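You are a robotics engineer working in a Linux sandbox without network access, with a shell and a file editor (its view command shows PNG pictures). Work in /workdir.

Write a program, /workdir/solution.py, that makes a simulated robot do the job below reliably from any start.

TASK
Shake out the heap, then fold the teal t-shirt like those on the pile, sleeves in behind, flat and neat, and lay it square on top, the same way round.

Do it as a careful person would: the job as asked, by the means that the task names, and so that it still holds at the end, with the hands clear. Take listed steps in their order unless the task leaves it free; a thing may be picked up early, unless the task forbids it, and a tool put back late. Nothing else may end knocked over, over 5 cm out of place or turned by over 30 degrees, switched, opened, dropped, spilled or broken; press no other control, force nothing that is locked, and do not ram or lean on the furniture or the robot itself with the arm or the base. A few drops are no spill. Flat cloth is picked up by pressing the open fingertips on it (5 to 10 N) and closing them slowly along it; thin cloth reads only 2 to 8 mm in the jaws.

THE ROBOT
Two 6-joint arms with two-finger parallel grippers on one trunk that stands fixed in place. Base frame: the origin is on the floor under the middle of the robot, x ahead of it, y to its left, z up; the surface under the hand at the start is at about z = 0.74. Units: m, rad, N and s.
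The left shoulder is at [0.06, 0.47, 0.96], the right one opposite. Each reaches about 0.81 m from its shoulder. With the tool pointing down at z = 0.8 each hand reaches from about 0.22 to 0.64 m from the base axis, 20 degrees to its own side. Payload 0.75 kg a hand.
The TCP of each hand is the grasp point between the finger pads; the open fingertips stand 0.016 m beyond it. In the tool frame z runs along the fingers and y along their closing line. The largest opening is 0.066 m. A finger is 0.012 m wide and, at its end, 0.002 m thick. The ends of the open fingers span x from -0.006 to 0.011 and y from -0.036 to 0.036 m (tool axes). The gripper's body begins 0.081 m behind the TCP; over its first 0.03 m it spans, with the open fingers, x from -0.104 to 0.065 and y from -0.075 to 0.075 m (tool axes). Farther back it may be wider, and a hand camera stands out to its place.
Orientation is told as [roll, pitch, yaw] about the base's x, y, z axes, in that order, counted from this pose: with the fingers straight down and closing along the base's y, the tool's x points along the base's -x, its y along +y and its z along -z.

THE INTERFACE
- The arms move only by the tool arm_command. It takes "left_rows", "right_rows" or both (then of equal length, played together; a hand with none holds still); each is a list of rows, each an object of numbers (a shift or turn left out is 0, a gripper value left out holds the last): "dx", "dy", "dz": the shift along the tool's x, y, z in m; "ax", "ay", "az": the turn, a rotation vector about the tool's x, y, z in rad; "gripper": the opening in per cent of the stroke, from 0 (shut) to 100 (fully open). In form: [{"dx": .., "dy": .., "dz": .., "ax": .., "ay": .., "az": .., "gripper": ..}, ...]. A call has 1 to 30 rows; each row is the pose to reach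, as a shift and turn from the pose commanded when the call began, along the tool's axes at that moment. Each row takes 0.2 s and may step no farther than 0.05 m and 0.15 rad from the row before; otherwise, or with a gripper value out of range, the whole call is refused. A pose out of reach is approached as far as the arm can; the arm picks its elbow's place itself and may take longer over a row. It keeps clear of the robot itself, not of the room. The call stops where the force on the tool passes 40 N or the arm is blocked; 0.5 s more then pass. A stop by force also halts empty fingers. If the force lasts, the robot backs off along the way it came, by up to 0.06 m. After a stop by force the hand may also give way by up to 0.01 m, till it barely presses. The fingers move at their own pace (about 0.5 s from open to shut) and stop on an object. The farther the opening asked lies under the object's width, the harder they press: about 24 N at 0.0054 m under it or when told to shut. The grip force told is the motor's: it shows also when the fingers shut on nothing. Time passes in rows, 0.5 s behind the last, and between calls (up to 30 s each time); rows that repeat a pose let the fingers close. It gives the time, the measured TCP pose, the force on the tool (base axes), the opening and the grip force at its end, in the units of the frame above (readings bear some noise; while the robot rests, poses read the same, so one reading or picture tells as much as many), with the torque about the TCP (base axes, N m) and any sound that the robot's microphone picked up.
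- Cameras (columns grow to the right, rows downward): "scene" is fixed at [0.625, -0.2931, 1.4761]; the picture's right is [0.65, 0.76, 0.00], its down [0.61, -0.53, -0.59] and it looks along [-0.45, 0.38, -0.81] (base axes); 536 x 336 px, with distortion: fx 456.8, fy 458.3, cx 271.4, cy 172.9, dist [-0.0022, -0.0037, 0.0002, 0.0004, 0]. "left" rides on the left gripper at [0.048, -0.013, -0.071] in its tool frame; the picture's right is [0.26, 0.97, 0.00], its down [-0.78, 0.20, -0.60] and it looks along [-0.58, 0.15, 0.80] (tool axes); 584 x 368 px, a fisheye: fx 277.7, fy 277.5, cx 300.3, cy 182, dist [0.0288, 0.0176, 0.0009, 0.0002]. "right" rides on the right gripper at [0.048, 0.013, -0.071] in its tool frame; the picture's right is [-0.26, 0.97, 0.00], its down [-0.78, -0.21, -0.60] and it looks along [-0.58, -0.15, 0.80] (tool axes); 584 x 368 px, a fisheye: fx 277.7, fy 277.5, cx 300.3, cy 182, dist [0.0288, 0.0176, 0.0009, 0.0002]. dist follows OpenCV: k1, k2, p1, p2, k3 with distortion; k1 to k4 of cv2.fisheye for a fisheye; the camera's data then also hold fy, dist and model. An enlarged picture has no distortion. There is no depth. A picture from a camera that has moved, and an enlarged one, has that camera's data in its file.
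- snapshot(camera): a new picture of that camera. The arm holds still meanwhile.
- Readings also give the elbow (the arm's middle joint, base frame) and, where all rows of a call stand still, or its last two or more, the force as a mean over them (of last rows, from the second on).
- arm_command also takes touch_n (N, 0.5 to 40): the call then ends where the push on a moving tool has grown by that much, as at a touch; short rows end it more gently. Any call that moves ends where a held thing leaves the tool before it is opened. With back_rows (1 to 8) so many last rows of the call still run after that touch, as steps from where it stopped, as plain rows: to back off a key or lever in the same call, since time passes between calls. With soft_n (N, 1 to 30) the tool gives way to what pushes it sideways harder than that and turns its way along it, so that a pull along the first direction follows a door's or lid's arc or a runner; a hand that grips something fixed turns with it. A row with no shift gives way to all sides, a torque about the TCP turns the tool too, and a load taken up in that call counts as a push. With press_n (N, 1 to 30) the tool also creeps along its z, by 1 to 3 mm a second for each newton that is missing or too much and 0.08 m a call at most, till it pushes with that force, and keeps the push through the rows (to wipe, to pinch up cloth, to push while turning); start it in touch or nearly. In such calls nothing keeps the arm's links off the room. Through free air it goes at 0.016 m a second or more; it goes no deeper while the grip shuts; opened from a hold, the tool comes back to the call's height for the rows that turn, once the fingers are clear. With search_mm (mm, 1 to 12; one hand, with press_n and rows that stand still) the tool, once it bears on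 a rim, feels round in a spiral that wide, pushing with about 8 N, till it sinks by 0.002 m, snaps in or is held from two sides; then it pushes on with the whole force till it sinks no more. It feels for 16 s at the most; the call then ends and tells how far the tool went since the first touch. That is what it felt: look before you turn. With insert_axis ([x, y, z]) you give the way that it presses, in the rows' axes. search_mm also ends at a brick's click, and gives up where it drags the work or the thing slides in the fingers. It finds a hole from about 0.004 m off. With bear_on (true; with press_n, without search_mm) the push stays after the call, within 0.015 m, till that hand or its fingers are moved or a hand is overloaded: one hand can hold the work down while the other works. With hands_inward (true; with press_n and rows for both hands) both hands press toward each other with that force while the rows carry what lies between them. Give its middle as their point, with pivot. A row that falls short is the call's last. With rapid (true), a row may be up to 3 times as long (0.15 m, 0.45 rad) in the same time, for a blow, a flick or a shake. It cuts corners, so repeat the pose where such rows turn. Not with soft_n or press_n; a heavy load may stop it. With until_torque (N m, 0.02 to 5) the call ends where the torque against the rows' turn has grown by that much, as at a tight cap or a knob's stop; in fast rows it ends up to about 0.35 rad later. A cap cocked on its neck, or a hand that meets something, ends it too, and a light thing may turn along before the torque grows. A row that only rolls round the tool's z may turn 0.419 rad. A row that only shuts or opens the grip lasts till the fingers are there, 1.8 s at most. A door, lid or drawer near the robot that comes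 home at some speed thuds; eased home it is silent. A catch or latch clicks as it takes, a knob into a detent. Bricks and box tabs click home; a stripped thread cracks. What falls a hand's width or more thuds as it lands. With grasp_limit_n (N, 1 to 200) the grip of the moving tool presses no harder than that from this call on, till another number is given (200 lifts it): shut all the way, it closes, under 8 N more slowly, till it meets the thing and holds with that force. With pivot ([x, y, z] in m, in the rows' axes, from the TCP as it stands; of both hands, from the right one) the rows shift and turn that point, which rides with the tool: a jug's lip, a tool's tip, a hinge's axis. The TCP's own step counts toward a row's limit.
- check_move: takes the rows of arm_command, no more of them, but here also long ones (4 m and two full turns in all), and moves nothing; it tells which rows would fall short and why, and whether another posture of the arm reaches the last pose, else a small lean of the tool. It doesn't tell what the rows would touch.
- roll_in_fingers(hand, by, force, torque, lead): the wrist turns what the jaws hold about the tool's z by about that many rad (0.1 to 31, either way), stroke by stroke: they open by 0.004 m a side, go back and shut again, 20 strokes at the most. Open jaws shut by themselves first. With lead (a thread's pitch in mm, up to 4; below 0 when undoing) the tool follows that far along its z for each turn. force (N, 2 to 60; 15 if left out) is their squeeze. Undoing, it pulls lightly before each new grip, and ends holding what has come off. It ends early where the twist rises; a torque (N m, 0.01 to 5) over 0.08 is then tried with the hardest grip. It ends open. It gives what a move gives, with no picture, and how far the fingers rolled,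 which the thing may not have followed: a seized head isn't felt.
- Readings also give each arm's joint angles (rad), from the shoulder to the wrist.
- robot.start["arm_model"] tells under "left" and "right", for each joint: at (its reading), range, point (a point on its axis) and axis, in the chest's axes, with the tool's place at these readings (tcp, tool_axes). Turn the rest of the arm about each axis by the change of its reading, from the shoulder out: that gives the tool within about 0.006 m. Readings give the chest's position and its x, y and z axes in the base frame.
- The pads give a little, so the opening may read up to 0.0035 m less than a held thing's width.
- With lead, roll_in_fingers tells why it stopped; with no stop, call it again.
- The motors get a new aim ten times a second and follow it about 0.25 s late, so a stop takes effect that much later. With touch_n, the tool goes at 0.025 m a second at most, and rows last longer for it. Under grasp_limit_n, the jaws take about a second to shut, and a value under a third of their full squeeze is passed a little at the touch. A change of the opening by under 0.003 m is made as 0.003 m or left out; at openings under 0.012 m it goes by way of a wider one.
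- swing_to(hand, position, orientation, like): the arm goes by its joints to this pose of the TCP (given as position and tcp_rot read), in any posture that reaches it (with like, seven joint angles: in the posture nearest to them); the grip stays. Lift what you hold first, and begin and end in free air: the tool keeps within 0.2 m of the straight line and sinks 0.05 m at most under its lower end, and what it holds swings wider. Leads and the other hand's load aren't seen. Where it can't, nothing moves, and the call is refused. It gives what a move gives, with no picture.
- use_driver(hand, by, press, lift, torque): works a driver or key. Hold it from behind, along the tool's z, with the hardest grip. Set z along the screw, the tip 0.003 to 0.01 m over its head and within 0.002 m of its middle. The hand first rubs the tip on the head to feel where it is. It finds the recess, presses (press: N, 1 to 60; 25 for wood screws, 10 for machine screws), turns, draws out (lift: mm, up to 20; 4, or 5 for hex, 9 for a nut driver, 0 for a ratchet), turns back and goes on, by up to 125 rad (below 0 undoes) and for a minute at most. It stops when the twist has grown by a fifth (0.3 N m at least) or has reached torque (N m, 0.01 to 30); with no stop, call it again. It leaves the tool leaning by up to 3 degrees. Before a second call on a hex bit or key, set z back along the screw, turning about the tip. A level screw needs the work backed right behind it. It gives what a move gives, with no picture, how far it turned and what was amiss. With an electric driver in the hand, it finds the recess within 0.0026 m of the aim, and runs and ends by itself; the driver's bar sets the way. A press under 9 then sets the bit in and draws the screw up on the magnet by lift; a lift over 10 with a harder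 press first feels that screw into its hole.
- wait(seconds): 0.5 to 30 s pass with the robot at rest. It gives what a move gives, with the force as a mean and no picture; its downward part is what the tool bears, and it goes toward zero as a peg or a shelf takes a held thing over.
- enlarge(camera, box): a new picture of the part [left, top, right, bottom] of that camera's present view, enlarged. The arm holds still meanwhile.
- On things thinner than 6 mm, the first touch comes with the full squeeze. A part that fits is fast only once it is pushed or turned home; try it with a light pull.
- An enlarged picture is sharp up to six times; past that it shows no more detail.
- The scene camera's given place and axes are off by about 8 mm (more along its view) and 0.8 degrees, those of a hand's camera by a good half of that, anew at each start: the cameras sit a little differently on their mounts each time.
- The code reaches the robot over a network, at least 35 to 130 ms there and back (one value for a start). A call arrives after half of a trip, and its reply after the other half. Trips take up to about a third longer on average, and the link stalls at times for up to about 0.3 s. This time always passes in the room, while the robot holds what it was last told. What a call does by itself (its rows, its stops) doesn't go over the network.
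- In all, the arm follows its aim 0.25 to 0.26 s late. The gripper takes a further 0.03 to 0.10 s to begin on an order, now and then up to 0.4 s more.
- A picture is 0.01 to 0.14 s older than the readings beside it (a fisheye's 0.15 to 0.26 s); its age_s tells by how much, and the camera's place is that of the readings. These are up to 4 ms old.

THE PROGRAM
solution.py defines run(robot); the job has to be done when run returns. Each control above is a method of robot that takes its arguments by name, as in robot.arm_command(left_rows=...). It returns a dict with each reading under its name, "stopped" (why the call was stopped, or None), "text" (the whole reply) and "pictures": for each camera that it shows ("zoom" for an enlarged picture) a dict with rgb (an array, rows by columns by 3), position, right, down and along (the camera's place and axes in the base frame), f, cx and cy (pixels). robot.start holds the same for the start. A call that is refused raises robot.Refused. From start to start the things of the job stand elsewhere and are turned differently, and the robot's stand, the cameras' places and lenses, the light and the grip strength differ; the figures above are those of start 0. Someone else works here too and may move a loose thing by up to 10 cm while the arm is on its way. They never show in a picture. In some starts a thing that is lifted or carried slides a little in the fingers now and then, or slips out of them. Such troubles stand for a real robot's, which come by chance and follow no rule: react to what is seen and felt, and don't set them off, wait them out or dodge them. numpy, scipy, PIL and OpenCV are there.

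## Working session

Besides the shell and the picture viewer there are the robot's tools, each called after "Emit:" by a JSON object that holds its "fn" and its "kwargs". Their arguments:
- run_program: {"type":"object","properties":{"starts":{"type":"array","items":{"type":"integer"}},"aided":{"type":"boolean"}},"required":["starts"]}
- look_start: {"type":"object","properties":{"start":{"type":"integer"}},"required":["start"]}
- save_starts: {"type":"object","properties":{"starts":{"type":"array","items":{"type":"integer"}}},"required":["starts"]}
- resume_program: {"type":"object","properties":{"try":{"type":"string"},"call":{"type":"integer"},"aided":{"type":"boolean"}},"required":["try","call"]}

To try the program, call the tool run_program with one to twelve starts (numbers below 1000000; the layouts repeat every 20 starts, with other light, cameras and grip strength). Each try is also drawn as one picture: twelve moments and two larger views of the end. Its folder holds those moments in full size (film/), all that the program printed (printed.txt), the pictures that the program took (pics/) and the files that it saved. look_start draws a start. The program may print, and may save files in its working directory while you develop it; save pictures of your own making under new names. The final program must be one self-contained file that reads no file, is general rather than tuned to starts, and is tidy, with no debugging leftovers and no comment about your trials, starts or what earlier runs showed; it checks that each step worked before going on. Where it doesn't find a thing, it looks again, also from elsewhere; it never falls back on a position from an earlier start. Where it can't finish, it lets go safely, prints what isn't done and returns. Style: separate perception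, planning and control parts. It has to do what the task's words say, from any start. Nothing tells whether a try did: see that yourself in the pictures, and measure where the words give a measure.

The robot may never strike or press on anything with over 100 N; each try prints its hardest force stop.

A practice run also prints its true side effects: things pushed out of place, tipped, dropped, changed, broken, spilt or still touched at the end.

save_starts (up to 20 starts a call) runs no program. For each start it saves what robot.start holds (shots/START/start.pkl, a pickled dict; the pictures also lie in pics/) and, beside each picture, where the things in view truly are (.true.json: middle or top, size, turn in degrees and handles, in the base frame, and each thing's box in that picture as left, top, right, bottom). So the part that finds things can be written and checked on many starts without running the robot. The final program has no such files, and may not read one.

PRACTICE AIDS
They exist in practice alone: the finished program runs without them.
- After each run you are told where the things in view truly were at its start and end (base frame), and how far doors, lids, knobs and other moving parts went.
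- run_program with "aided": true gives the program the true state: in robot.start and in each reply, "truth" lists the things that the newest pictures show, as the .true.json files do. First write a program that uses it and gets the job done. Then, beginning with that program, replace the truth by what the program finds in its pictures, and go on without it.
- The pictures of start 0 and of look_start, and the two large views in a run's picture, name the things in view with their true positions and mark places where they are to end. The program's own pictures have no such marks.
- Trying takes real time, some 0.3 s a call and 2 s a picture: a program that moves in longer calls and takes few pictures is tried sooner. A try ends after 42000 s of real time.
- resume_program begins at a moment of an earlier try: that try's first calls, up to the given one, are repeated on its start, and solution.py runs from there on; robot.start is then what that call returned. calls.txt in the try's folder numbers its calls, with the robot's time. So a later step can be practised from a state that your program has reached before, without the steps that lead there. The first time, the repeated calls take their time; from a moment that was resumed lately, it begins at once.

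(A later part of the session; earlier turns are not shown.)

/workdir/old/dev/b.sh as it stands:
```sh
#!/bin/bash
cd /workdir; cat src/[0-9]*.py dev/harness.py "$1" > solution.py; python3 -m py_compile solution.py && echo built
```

```bash
cd /workdir && ls && wc -l src/*.py dev/*.py && cat dev/b.sh && cat dev/hook.py
```

```text
__pycache__
dev
m.png
m1.png
m16.png
m2.png
old
pics
runs
shots
solution.py
src
start0
   152 src/10_kin.py
   224 src/15_vision.py
   357 src/20_shirt.py
   407 src/30_plan.py
   196 src/40_control.py
   245 src/45_hands.py
   113 src/50_job.py
    38 dev/base0.py
    98 dev/cal1.py
    25 dev/choose_cal.py
    23 dev/choose_views.py
   185 dev/e.py
    19 dev/e1.py
    69 dev/harness.py
    17 dev/hmap.py
    60 dev/hook.py
    31 dev/kin.py
     3 dev/ld.py
   166 dev/lib1.py
    63 dev/mock.py
    11 dev/mont.py
    13 dev/sag.py
    21 dev/sheet.py
     2 dev/v35.py
    23 dev/viz.py
    20 dev/widths.py
  2581 total
#!/bin/bash
cd /workdir; cat src/[0-9]*.py dev/harness.py dev/hook.py $1 > solution.py; python3 -m py_compile solution.py && echo built


# ---- development hooks ----
import resource
JOB=[None]
def _wrap(cls,name,before=None,after=None):
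    f=getattr(cls,name)
    def g(self,*a,**k):
        if before: before(self,*a,**k)
        o=f(self,*a,**k)
        if after: after(self,o,*a,**k)
        return o
    setattr(cls,name,g)
def R(): return JOB[0].body.robot
def r3(x): return np.round(np.array(x,float),3).tolist()
def save_state():
    j=JOB[0]; r=j.body.robot
    pickle.dump({'arms':{h:{k:v for k,v in a.__dict__.items() if k!='linkage'} for h,a in j.body.arms.items()},'clear':j.eyes.clear,'pile':j.eyes.pile and j.eyes.pile.__dict__,
        'job':{k:(v.__dict__ if k=='last' and v else v) for k,v in j.__dict__.items() if k not in('body','eyes','hands')},'keep':KEEP},open(f'state_{r.n}.pkl','wb'))
KEEP={}
def load_job(robot,run,n):
    d=pickle.load(open(f'/workdir/runs/{run}/state_{n}.pkl','rb')); j=Job.__new__(Job); b=j.body=Body.__new__(Body); b.robot=Rec(robot,n); b.arms={h:Arm(h) for h in HANDS}
    for h in HANDS: b.arms[h].__dict__.update(d['arms'][h])
    j.eyes,j.hands=Eyes(b),Hands(b); j.eyes.clear=d['clear']; j.eyes.pile=Block.__new__(Block); j.eyes.pile.__dict__.update(d['pile']); j.__dict__.update(d['job']); KEEP.update(d['keep']); JOB[0]=j
    if j.__dict__.get('last'): l=Lay.__new__(Lay); l.__dict__.update(j.last); j.last=l
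    return j
def _closeup(self,o,views,outline,height,pile=None):
    r=R(); V,c=o; t=r.shirt() or {}; p=self.pile
    pickle.dump(([v.__dict__ for v in V],list(r.things.values()),dict(wide=[v.__dict__ for v in views],outline=outline,height=height,pile=p.__dict__,on_pile=pile is None)),open(f'views_{r.n:03d}.pkl','wb'))
    r.note('LOOK',r.n,'area',c and round(c.area,4),'pile',r3([*p.origin,np.degrees(p.angle),p.length,p.width,p.height]),'truth',[t.get(k) for k in('lies_open','top_z','neck')],[(x['centre'][:2],x['yaw']) for k,x in r.things.items() if k.startswith('folded')],'rss',resource.getrusage(0).ru_maxrss//1024)
    save_state()
_wrap(Eyes,'close_up',after=_closeup)
_wrap(Eyes,'calibrate',after=lambda s,o:R().note('CAL',o,[r3(a.offsets) for a in s.body.arms.values()]))
_wrap(Shirt,'__init__',after=lambda s,o,*a:JOB[0] and R().note('SHIRT flat',s.lies_flat,'hem',s.shows_hem,'yoke',s.shows_yoke,'up',s.face_up,'smooth',s.is_smooth(),'sleeves',r3([s.sleeve_out(k) for k in SIDES]),'score',round(s.yoke.score,2),r3(list(s.yoke.terms.values())),r3(s.yoke.origin),'met',r3(list(s.flat.met.values())),round(s.flat.seams,2),round(s.flat.hem_width,3),r3([*s.flat.origin,s.flat.angle])))
_wrap(Strip,'__init__',after=lambda s,o,*a:JOB[0] and R().note('STRIP',{k:r3(list(v.values())) for k,v in s.edges.items()},r3(list(s.widths.values())),round(s.length,3)))
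_wrap(Hands,'take',before=lambda s,l,m:R().note('LAY',l.hold,{h:r3(p) for h,p in l.points.items()},r3([l.first_angle,l.angle,l.lead,*l.centre]),r3([g[0] for g in l.grips.values()])))
_wrap(Hands,'lay_out',after=lambda s,o,l:R().note('span',round(l.span,3)))
_wrap(Hands,'take_tip',before=lambda s,p,m:R().note('HANG',r3(p)))
_wrap(Hands,'lead',before=lambda s,L,m:R().note('STROKE',*[(l.hand,r3(l.start),r3(l.end),max(h for _,h in l.waypoints)) for l in L]))
_wrap(Packet,'__init__',after=lambda s,o,*a:JOB[0] and R().note('PACKET',r3([*s.origin,np.degrees(s.angle),s.length,s.width]),'fill',r3(s.fill),'out',r3(s.sticks_out),'print',r3(s.print_offset),'overhang',r3(s.overhang(JOB[0].eyes.pile))))
_wrap(Hands,'halve',before=lambda s,l,m:R().note('HALVE',l.half))
_wrap(Hands,'clamp',before=lambda s,c:R().note('CLAMP packet',r3([*c.packet.origin,np.degrees(c.packet.angle),c.packet.length,c.packet.width]),'share',r3(c.share),r3([c.toward['right'],c.first_tilt['left'],c.last_tilt['right']]),[r3(c.edges[h]) for h in HANDS]))
_wrap(Hands,'pinch',after=lambda s,o,g,*a:R().note('pinched',[(r3(s.body.arms[h].tip()),r3(s.body.arms[h].force),s.body.arms[h].width) for h in g]))
_wrap(Hands,'let_go',before=lambda s:R().note('TROUBLE',traceback.format_exc().strip().split('\n')[-1]))
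_wrap(Job,'__init__',after=lambda s,o,r:JOB.__setitem__(0,s))
_wrap(Hands,'clamp',after=lambda s,o,c:R().note('clamped',c.depth,[a.width for a in s.body.arms.values()]))
_wrap(Job,'fold_sides',before=lambda s,sh:KEEP.update(flat=(sh.flat.origin,sh.flat.angle)))
class OutOfTime(Exception): pass
LIMIT=[55*60]
def _limit(s,*a):
    if time.time()-R().t0>LIMIT[0]: raise OutOfTime()
_wrap(Job,'open_further',before=_limit)
def vary(n): pass
_run=run
def run(robot):
    r=Rec(robot); vary(int(os.getcwd().split('start')[-1].split('_')[0]))
    try: _run(r)
    except OutOfTime: r.note('OUT OF TIME')
    except Exception: r.note('CRASH',traceback.format_exc()); raise
    r.note('END',r.clock,list(r.things.values()))
```

```bash
cd /workdir && cat src/50_job.py
```

```text
# ======================================================================================
# The job
# ======================================================================================

class Job:
    def __init__(self, robot):
        self.body = Body(robot)
        self.eyes, self.hands = Eyes(self.body), Hands(self.body)
        self.forget()

    def forget(self):
        self.held = []  # where the hands last let the shirt go
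        self.hangs = 0  # how often in a row it hung from one hand
        self.lays = []  # the holds of the two-handed lays tried since then
        self.last = None  # the lay that left the shirt as it lies
        self.pulls = 0  # how often its sleeves were drawn out since that lay

    def hang(self, cloth):
        points, hangs = plan_hang(cloth, self.held, self.eyes.pile), self.hangs
        self.forget()
        if not points:
            raise Trouble("the shirt is out of reach")
        self.hands.take_tip(points, cloth.centre)
        self.held, self.hangs = [self.hands.hang_out()], hangs + 1

    def lay(self, lay, cloth):
        self.lays.append(lay.hold)
        self.hands.take(lay, cloth.centre)
        self.held, self.hangs, self.last, self.pulls = [], 0, None, 0
        self.hands.lay_out(lay)
        self.held, self.last = lay.left_at(), lay

    def open_further(self, shirt):
        """One more lay or shake, as the way the shirt lies allows."""
        lay = None
        if (self.hangs or self.lays) and len(self.lays) < 12:
            lay = plan_lay(shirt, self.eyes.pile, self.last)
            if lay is None and self.hangs >= 2 and len(self.held) == 1:
                lay = plan_diagonal(shirt.cloth, self.held[0], self.eyes.pile)
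        if lay and all(lay.grips.values()):
            self.lay(lay, shirt.cloth)
        else:
            self.hang(shirt.cloth)

    def draw_out_sleeves(self, shirt, sides):
        """Frees the sleeves that lie tucked under, then draws both cuffs apart."""
        self.pulls += 1
        cloth = shirt.cloth
        for side in sides:
            self.hands.roll(plan_trail(cloth, follow_side(cloth, shirt.flat, side), side, self.eyes.pile), cloth.centre)
            cloth = self.eyes.look(0.006)[1]
        self.hands.pull([plan_pull(cloth, shirt.flat, side, self.eyes.pile) for side in SIDES], cloth.centre)

    def lies_smooth(self, shirt):
        if not (self.last and self.last.hold == "hem"):
            return False
        return shirt.is_smooth(0.85 if self.lays.count("hem") < 3 and not self.pulls else 0.7, 0.5 if self.pulls else 0.7)

    def spread(self):
        """Shakes the shirt out and lays it face down, collar to the robot, sleeves out; gives the look at it."""
        for _ in range(40):
            try:
                shirt = Shirt(*self.eyes.look(), self.last and self.last.collar)
                tucked = [side for side in SIDES if shirt.sleeve_out(side) < (0.8 if self.pulls < 2 else 0.6)]
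                if not self.lies_smooth(shirt) or (tucked and self.pulls >= 3):
                    self.open_further(shirt)
                elif tucked:
                    self.draw_out_sleeves(shirt, tucked)
                else:
                    return shirt
            except Trouble:
                self.hands.let_go()
        raise Trouble("the shirt does not lie flat")

    def fold_sides(self, shirt):
        """Folds the flanks and then the sleeves onto the back; gives the strip that this leaves."""
        cloth, frame = shirt.cloth, shirt.flat
        for side in SIDES:
            self.hands.roll(plan_flank(cloth, frame, side, self.eyes.pile), cloth.centre)
        for side in SIDES:
            cloth = self.eyes.look(0.008)[1]
            if side == SIDES[0]:
                frame = follow_collar(cloth, frame)
            self.hands.roll(plan_sleeve(cloth, frame, side, self.eyes.pile), cloth.centre)
        cloth = self.eyes.look(0.008)[1]
        return cloth, Strip(cloth, frame)

    def fold_in_half(self, cloth, strip):
        self.hands.halve(Halving(cloth, strip), cloth.centre)
        return Packet(self.eyes.look(0.02)[1], -strip.axes[0])

    def stack(self, packet):
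        pile = self.eyes.pile
        carry = Carry(packet, pile)
        self.hands.clamp(carry)
        self.hands.carry(carry)
        views = self.eyes.overlook()
        return Packet(self.eyes.close_up(views, pile.corners(0.04), pile.height + 0.022)[1], pile.axes[0])

    def do(self):
        self.eyes.calibrate()
        self.stack(self.fold_in_half(*self.fold_sides(self.spread())))


def run(robot):
    job = Job(robot)
    try:
        job.do()
    except Trouble as trouble:
        job.hands.let_go()
        print(f"Not done: {trouble}.")
```

```bash
cd /workdir && cat src/30_plan.py
```

```text
# ======================================================================================
# Planning
# ======================================================================================

TABLE_EDGE = 0.235  # no hand works nearer to the robot than this
HANGS = {"ends": 0.29, "shoulders": 0.375, "hem": 0.415}  # how far the shirt hangs from each hold
OUTER = {"left": 1, "right": -1}  # each hand's own side, as the robot faces


def parked(hand):
    return np.array([0.3, 0.45 * OUTER[hand], 1.12]), tool_axes(0.0)


def distance_from_shoulder(hand, point):
    return float(np.linalg.norm(np.asarray(point)[:2] - LINKAGE[hand].shoulder[:2]))


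def outward(hand, point):
    return heading(np.asarray(point)[:2] - LINKAGE[hand].shoulder[:2])


def pinch_pose(hand, point, yaw, height=0.0):
    """(yaw, axes) that reach the point with both fingertips level, as near to yaw as can be, or None."""
    tip, leans = above(point, height), np.arange(0.0, 0.76, 0.05)
    choices = [(abs(turn) + 0.6 * abs(lean), yaw + turn, lean)
               for turn in np.arange(-1.5, 1.51, 0.15) for lean in np.append(leans, -leans[1:14])]
    for _, turned, lean in sorted(choices):
        axes = tool_axes(turned, lean)
        wrist = tip - axes[:, 2] * Linkage.HAND
        if wrist[0] > TABLE_EDGE and LINKAGE[hand].reaches(tip - 0.008 * UP, axes):
            return turned, axes
    return None


def grip_for_turn(hand, start, end, turn):
    """The pinch at start that can be turned and set down at end with the least twist and strain."""
    def cost(grip):
        last = pinch_pose(hand, end, grip[0] + turn) or (outward(hand, end), TOOL_DOWN)
        wrists = np.array([grip[0] - outward(hand, start), last[0] - outward(hand, end)])
        leans = np.arccos(np.clip([-grip[1][2, 2], -last[1][2, 2]], -1, 1))
        return abs(last[0] - grip[0] - turn) + 0.3 * leans.sum() + 0.12 * wrists @ wrists

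    grips = (pinch_pose(hand, start, outward(hand, start) + yaw) for yaw in np.arange(-1.8, 1.9, 0.3))
    return min(filter(None, grips), key=cost, default=None)


def can_pinch(hand, point, pile):
    return (point[0] > TABLE_EDGE + 0.008 and distance_from_shoulder(hand, point) < 0.716
            and pile.clearance(point) > 0.024)


def pinchable_near(hand, point, cloth, pile, within):
    """The spot of cloth nearest to the point that the hand can pinch, or None."""
    spots = cloth.grid.xy[cloth.depth > 0.008][::3]
    spots = np.vstack([point, spots[np.linalg.norm(spots - point, axis=1) < within]])
    return next((spot for spot in spots[np.argsort(np.linalg.norm(spots - point, axis=1))]
                 if can_pinch(hand, spot, pile)), None)


def free_lane(pile):
    """How far to the left the table is free of the pile."""
    return float(np.clip(pile.corners()[:, 1].min() - 0.035, 0.05, 0.15))


def choose_site(pile):
    """Where to spread the shirt, collar to the robot: in reach, clear of the pile, turned like it."""
    left_edge = resample(np.array([[-0.06, -0.18], [-0.113, -0.234], [-0.19, -0.19], [-0.2, -0.16], [-0.43, -0.15]]), 0.01)

    def cost(site):
        reach = max(distance_from_shoulder(hand, site.world([-0.385, -0.05 * OUTER[hand]])) for hand in HANDS)
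        room = pile.clearance(site.world(left_edge)).min()
        turn = wrap(site.angle - np.pi)
        return (30 * max(0, reach - 0.715) + 10 * max(0, 0.028 - room) + reach
                + 0.2 * abs(turn - 0.4 * pile.angle) + 0.5 * turn ** 2)

    return min((Frame((TABLE_EDGE + 0.05 * abs(turn), y), np.pi + turn) for y in np.arange(-0.2, 0.05, 0.005)
                for turn in np.arange(-0.3, 0.31, 0.02)), key=cost)


def facing(points):
    """The heading of one who holds the two points, the left one in the left hand."""
    return wrap(heading(points["left"] - points["right"]) - np.pi / 2)


def line_points(centre, angle, span):
    return {hand: np.asarray(centre) + OUTER[hand] * span / 2 * normal(direction(angle)) for hand in HANDS}


class Lay:
    """A two-handed lay: where to take the shirt, and where the line between the hands comes down.

    The hands end facing angle; they come down forward (lead 1) or backward (lead -1), the shirt trailing.
    """

    def __init__(self, hold, points, centre, angle, lead):
        self.hold, self.points, self.centre, self.angle, self.lead = hold, points, np.array(centre), angle, lead
        self.first_angle = facing(points)
        self.collar = None if hold == "ends" else angle + (0 if (hold, lead) == ("shoulders", 1) else np.pi)
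        self.span = float(np.linalg.norm(points["left"] - points["right"]))
        ends = line_points(centre, angle, self.span)
        self.grips = {hand: grip_for_turn(hand, points[hand], ends[hand], angle - self.first_angle) for hand in HANDS}

    def poses(self, centre, angle, height):
        return {hand: (above(point, height), tool_axes(self.grips[hand][0] + angle - self.first_angle))
                for hand, point in line_points(centre, angle, self.span).items()}

    def lift(self):
        """Waypoints from the table to where the shirt hangs free."""
        start = np.mean(list(self.points.values()), 0)
        hang = np.array([0.43, np.clip(self.centre[1], -0.2, -0.06)])
        angle = float(np.clip(self.angle, -0.6, 0.6))
        top = max(HANGS[self.hold], 0.36) + 0.09
        return [self.poses(start + share * (hang - start), self.first_angle + share * (angle - self.first_angle), height)
                for share, height in ((0.05, 0.06), (0.55, 0.62 * top), (1.0, top))]

    def descent(self):
        """Waypoints that set the free end on the table and roll the shirt out from there."""
        way, hang = self.lead * direction(self.angle), HANGS[self.hold]
        run = hang - 0.035
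        return [self.poses(self.centre - way * back, self.angle, height) for back, height in (
            (run, hang + 0.035), (run, hang - 0.012), (run - 0.06, hang - 0.085), (0.015, 0.03))]

    def landing(self):
        """Where and how each hand sets its grip down."""
        ends = {}
        for hand, point in line_points(self.centre, self.angle, self.span).items():
            yaw = self.grips[hand][0] + self.angle - self.first_angle
            ends[hand] = point, (pinch_pose(hand, point, yaw) or (yaw, tool_axes(yaw)))[1]
        return ends

    def left_at(self):
        """Where the grips come to lie, left and right of the way that the hands came down."""
        return [line_points(self.centre, self.angle, self.span)[hand] for hand in HANDS[::self.lead]]


def share_out(places, left_side, cloth, pile):
    """Gives each hand one of two places (left and right of the shirt's heading), or None if it can't be."""
    points = {hand: pinchable_near(hand, places[SIDES.index(left_side * OUTER[hand])], cloth, pile, 0.025)
              for hand in HANDS}
    if any(point is None for point in points.values()) or abs(facing(points)) > 1.9:
        return None
    return points


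def plan_lay(shirt, pile, last):
    """The lay after the last one that brings the shirt nearer to lying face down at the site, or None."""
    site, cloth, held = choose_site(pile), shirt.cloth, last and last.hold
    angle = wrap(site.angle - np.pi)
    proper = 1 if shirt.face_up else -1  # the side that the left hand holds to lay it out as wanted
    if shirt.hem_is_straight() if held == "hem" else shirt.shows_hem:
        points = share_out(shirt.flat.hem, proper, cloth, pile)
        if points and abs(facing(points)) < 1.2:
            return Lay("hem", points, site.world([-0.415, 0]), angle, 1)
    if not (shirt.lies_flat or (shirt.shows_yoke and held != "shoulders")):
        return None
    if shirt.shows_yoke:
        shoulders = shirt.yoke.shoulders
    else:
        shoulders = [cloth.edge_grip(point) for point in last.left_at()] if held == "shoulders" else shirt.flat.shoulders
    forward, backward = (site.world([-0.4, 0]), angle, 1), (site.world([-0.05, 0]), angle, -1)
    if points := share_out(shoulders, proper, cloth, pile):
        return Lay("shoulders", points, *(forward if shirt.face_up else backward))
    if points := share_out(shoulders, -proper, cloth, pile):
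        if facing(points) < -1.1:
            return Lay("shoulders", points, *(backward if shirt.face_up else forward))
        return Lay("shoulders", points, (0.4, min(free_lane(pile) - 0.05, 0.04)), 1.5, 1)  # to change hands there
    return None


def plan_diagonal(cloth, head, pile):
    """The lay by both ends of a shirt that was drawn out long from its head, or None if it is too short."""
    tail = cloth.farthest_from(head)
    head = cloth.farthest_from(tail)
    points = {hand: pinchable_near(hand, cloth.edge_grip(end), cloth, pile, 0.025)
              for hand, end in zip(HANDS, (tail, head))}
    if np.linalg.norm(tail - head) < 0.38 or any(point is None for point in points.values()):
        return None
    return Lay("ends", points, (0.55, free_lane(pile) - 0.24), 0.0, 1)


def plan_hang(cloth, held, pile):
    """Up to three tips to hang the shirt from, the best first: sharp ones, away from where it was held."""
    tips = list(cloth.tips())
    if len(held) == 1:
        far = np.linalg.norm(cloth.farthest_from(held[0]) - held[0])
        tips.sort(key=lambda tip: np.linalg.norm(tip - held[0]) < far - 0.03)
    tips.sort(key=lambda tip: any(np.linalg.norm(tip - point) < 0.08 for point in held))
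    return [point for point in map(cloth.edge_grip, tips) if can_pinch("right", point, pile)][:3]


class Stroke:
    """One hand pinches the cloth, leads it through (point, height) waypoints and combs it as it lets go."""

    def __init__(self, hand, start, frame, waypoints, comb=0.0):
        self.hand, self.start, self.waypoints, self.comb = hand, start, waypoints, comb
        self.end, self.last = waypoints[-1]
        first = pinch_pose(hand, start, wrap(frame.angle, np.pi))
        final = first and pinch_pose(hand, self.end, first[0], self.last + 0.01)
        if final is None:
            raise Trouble("a side of the shirt is out of reach")
        self.axes = first[1], final[1]

    def over(self):
        turn, length = rot_vector(self.axes[0].T @ self.axes[1]), np.linalg.norm(self.end - self.start) + 1e-6
        return [(above(point, height), self.axes[0] @ rot_about(turn * min(1, np.linalg.norm(point - self.start) / length)))
                for point, height in self.waypoints]

    def off(self):
        way = unit(self.end - self.start)
        return [(above(self.end + way * run, height), self.axes[1]) for run, height in (
            (0.003, self.last - 0.002), (self.comb + 0.005, self.last - 0.003), (self.comb + 0.01, 0.08))]


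def low_arc(start, end, top, last):
    """Waypoints that roll an edge over, low above the cloth."""
    length = np.linalg.norm(end - start)
    return [(start + unit(end - start) * run, height) for run, height in (
        (0.007, 0.02), (min(0.03, 0.25 * length), 0.8 * top), (min(0.065, 0.5 * length), top),
        (length - min(0.035, 0.25 * length), 0.85 * top), (length - 0.005, last))]


def hand_for(side):
    """The hand for a side of the shirt whose collar points to the robot."""
    return "right" if side == 1 else "left"


VARIANT = {"trail_at": 0.145, "trail_top": 0.1, "trail_to": 0.055, "flank_at": -0.385, "cuff": 0.0, "depth": 0.02}


def side_grip(cloth, side, point, pile):
    spot = pinchable_near(hand_for(side), point, cloth, pile, 0.03)
    if spot is None:
        raise Trouble("a side of the shirt is out of reach")
    return spot


def cuff_corner(cloth, frame, side):
    """The outermost corner of a sleeve."""
    local = frame.local(cloth.outline)
    return cloth.outline[np.argmax(np.where(np.abs(local[:, 0] + 0.11) < 0.065, local @ [0.36, side], -1))]


def plan_trail(cloth, frame, side, pile):
    """Lifts a shoulder till its sleeve hangs free and brings it down inward: the sleeve trails out straight."""
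    at, top, to = VARIANT["trail_at"], VARIANT["trail_top"], VARIANT["trail_to"]
    start = side_grip(cloth, side, cloth.edge_grip(frame.world([-0.05, at * side]), 0.01), pile)
    path = [(-0.065, at - 0.012, 0.03), (-0.09, at - 0.012, top), (-0.078, 0.35 * at + 0.65 * to, 0.55 * top), (-0.065, to, 0.025)]
    return Stroke(hand_for(side), start, frame,
                  [(frame.world([ahead, left * side]), height) for ahead, left, height in path])


def plan_pull(cloth, frame, side, pile):
    """Draws a trailed sleeve out to its place by the cuff."""
    start = side_grip(cloth, side, cloth.edge_grip(cuff_corner(cloth, frame, side), 0.008), pile)
    end = frame.world([-0.11, 0.223 * side])
    return Stroke(hand_for(side), start, frame, [(start + share * (end - start), height) for share, height in (
        (0.1, 0.02), (0.4, 0.035), (0.8, 0.03), (1.0, 0.015))])


def plan_flank(cloth, frame, side, pile):
    """Rolls the lower flank of one side onto the back, as near to the hem as the hand reaches."""
    for ahead in np.arange(VARIANT["flank_at"], -0.3, 0.005):
        edges = cloth.edges(frame, ahead - 0.005, ahead + 0.005)
        middle, left = (edges[1] + edges[-1]) / 2, edges[side] - 0.008 * side
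        start, end = frame.world([ahead, left]), frame.world([ahead, 2 * middle + side * (pile.width + 0.01) - left])
        if distance_from_shoulder(hand_for(side), end) < 0.716:
            with contextlib.suppress(Trouble):
                return Stroke(hand_for(side), start, frame, low_arc(start, end, 0.04, 0.015), 0.006)
    raise Trouble("a side of the shirt is out of reach")


def plan_sleeve(cloth, frame, side, pile):
    """Rolls the shoulder and sleeve of one side onto the back."""
    start = side_grip(cloth, side, cloth.edge_grip(cuff_corner(cloth, frame, side), 0.011, VARIANT["cuff"] * side), pile)
    ahead, left = frame.local(start)
    end = frame.world([ahead + 0.015, side * (pile.width + 0.032) - left])
    return Stroke(hand_for(side), start, frame, low_arc(start, end, 0.06, 0.025), 0.022)


class Strip(Frame):
    """The shirt with both sides folded in: its middle line, from the collar, and its widths."""

    PLACES = {"shoulders": (-0.06, -0.11), "middle": (-0.19, -0.25), "hem": (-0.35, -0.4)}

    def __init__(self, cloth, flat):
        self.edges = {name: cloth.edges(flat, *place) for name, place in self.PLACES.items()}
        self.widths = {name: edges[1] - edges[-1] for name, edges in self.edges.items()}
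        slope, offset = np.polyfit([np.mean(place) for place in self.PLACES.values()],
                                   [(edges[1] + edges[-1]) / 2 for edges in self.edges.values()], 1)
        ahead = flat.local(cloth.outline)[:, 0]
        super().__init__(flat.world([ahead.max(), offset]), flat.angle + np.arctan(slope))
        self.length = float(np.ptp(ahead))


class Halving:
    """Both hands lift the shoulders and lay them over on the hem."""

    def __init__(self, cloth, strip):
        self.strip = strip
        edges, turn = cloth.edges(strip, -0.06, -0.04), wrap(strip.angle - np.pi)
        self.half = {hand: abs(edges[-OUTER[hand]]) - 0.014 for hand in HANDS}
        # The wrists lean away from each other, and from the robot's own body.
        self.axes = {hand: tool_axes(-OUTER[hand] * (np.pi / 2 + max(0.2, -OUTER[hand] * turn)), 0.5) for hand in HANDS}

    def poses(self, keys, spread=0.01):
        return {hand: [(above(self.strip.world([-back, -OUTER[hand] * (self.half[hand] + spread)]), height),
                        self.axes[hand]) for back, height in keys] for hand in HANDS}

    def approach(self):
        return self.poses([(0.08, 0.14)], 0.04)

    def grips(self):
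        return {hand: (path[0][0][:2], path[0][1]) for hand, path in self.poses([(0.042, 0.0)], 0.0).items()}

    def up(self):
        return self.poses([(0.048, 0.03), (0.05, 0.1), (0.055, 0.2)])

    def over(self):
        return self.poses([(0.14, 0.19), (0.25, 0.12), (0.323, 0.055), (0.349, 0.035)])

    def off(self):
        return self.poses([(0.352, 0.032), (0.374, 0.03), (0.379, 0.09)])

    def away(self):
        return self.poses([(0.27, 0.2)], 0.1)


def clamp_axes(hand, toward, tilt):
    """Fingers toward a heading, tilted from the vertical, one jaw over the other."""
    return rot_z(toward) @ rot_y(-tilt) @ rot_z(OUTER[hand] * np.pi / 2) @ TOOL_DOWN


class Carry:
    """Both hands clamp the sides of the folded shirt and carry it level onto the pile."""

    OPENING = 0.06

    def __init__(self, packet, pile):
        self.packet, self.pile, self.depth = packet, pile, VARIANT["depth"]
        self.shift = pile.world([0.005, 0]) - packet.origin
        self.turn = wrap(pile.angle - packet.angle)
        self.toward, self.edges = {"left": -np.pi / 2}, {}
        choices = [(3 * max(0, -0.02 - ahead) + 0.1 * abs(toward - 1.5) + 0.05 * tilt, ahead, toward, tilt)
                   for ahead in (-0.015, -0.03, -0.045, -0.06) for toward in np.arange(0.9, 2.0, 0.15)
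                   for tilt in (0.8, 0.9, 1.0)]
        best = None
        for cost, ahead, toward, tilt in sorted(choices):
            self.aim(ahead, toward, tilt)
            self.share = self.right_reach()
            cost += 8 * (1 - self.share) * np.linalg.norm(self.shift)
            best = min(best or (np.inf,), (cost, ahead, toward, tilt, self.share))
        self.aim(*best[1:4])
        self.share = best[4]

    def aim(self, ahead, toward, tilt):
        self.toward["right"], self.last_tilt = toward, {"left": 0.85, "right": tilt}
        for hand, place in (("left", -0.3 * ahead - 0.008), ("right", ahead)):
            if (hand, place) not in self.edges:
                self.edges[hand, place] = self.packet.cloth.edges(self.packet, place - 0.015, place + 0.015)[OUTER[hand]]
            self.edges[hand] = np.array([place, self.edges[hand, place]])
        behind = self.packet.world(self.edges["left"] + [0, 0.125])
        self.first_tilt = {"left": 0.78 if self.pile.clearance(behind) > 0.025 else 0.66, "right": 0.78}

    def jaws(self, hand, inside, height, opening):
        """The pose with the lower fingertip so far inside the edge and so high."""
        toward, tilt = self.toward[hand], self.first_tilt[hand]
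        middle = self.edges[hand] + direction(toward) * (inside + opening / 2 * np.cos(tilt))
        return (above(self.packet.world(middle), height + opening / 2 * np.sin(tilt)),
                clamp_axes(hand, self.packet.angle + toward, tilt))

    def pose(self, hand, share, height, tilt=None):
        """The pose of a hand when the shirt has come this share of the way."""
        frame = Frame(self.packet.origin + share * self.shift, self.packet.angle + share * self.turn)
        held = self.edges[hand] + direction(self.toward[hand]) * (self.depth - 0.003)
        return (above(frame.world(held), height),
                clamp_axes(hand, frame.angle + self.toward[hand], tilt or self.last_tilt[hand]))

    def right_reach(self):
        """The share of the way that the right hand can go with its wrist well bent."""
        linkage, reached = LINKAGE["right"], 0.0
        if not linkage.reaches(*self.jaws("right", -0.02, -0.002, self.OPENING)):
            return reached
        for share in np.append(np.arange(0.2, 0.71, 0.1), np.arange(0.74, 1.001, 0.02)):
            poses = [self.pose("right", share, self.pile.height + rise) for rise in (0.02, 0.06)]
            if not all(linkage.reaches(*pose) and linkage.inverse(*pose)[4] > 0.22 for pose in poses):
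                break
            reached = share
        return reached

    def together(self):
        top = self.pile.height
        return {hand: [self.pose(hand, 0.0, 0.035, self.first_tilt[hand]), self.pose(hand, 0.04, top + 0.05, 0.85)]
                + [self.pose(hand, share * self.share, top + 0.065) for share in (0.25, 0.6, 0.97)]
                + [self.pose(hand, self.share, top + 0.024)] for hand in HANDS}

    def alone(self):
        """The left hand draws the shirt the rest of the way."""
        top = self.pile.height
        return [self.pose("left", share, top + rise) for share, rise in (
            (0.8 * self.share + 0.2, 0.05), (1.0, 0.04), (1.0, 0.024))]

    def withdrawal(self, hand, share):
        tip, axes = self.pose(hand, share, self.pile.height + 0.024)
        back = -unit(axes[:, 2] * [1, 1, 0])
        return [(tip + back * run + UP * rise, axes) for run, rise in ((0, 0.004), (0.002, 0.005), (0.04, 0.015), (0.08, 0.07))]
```

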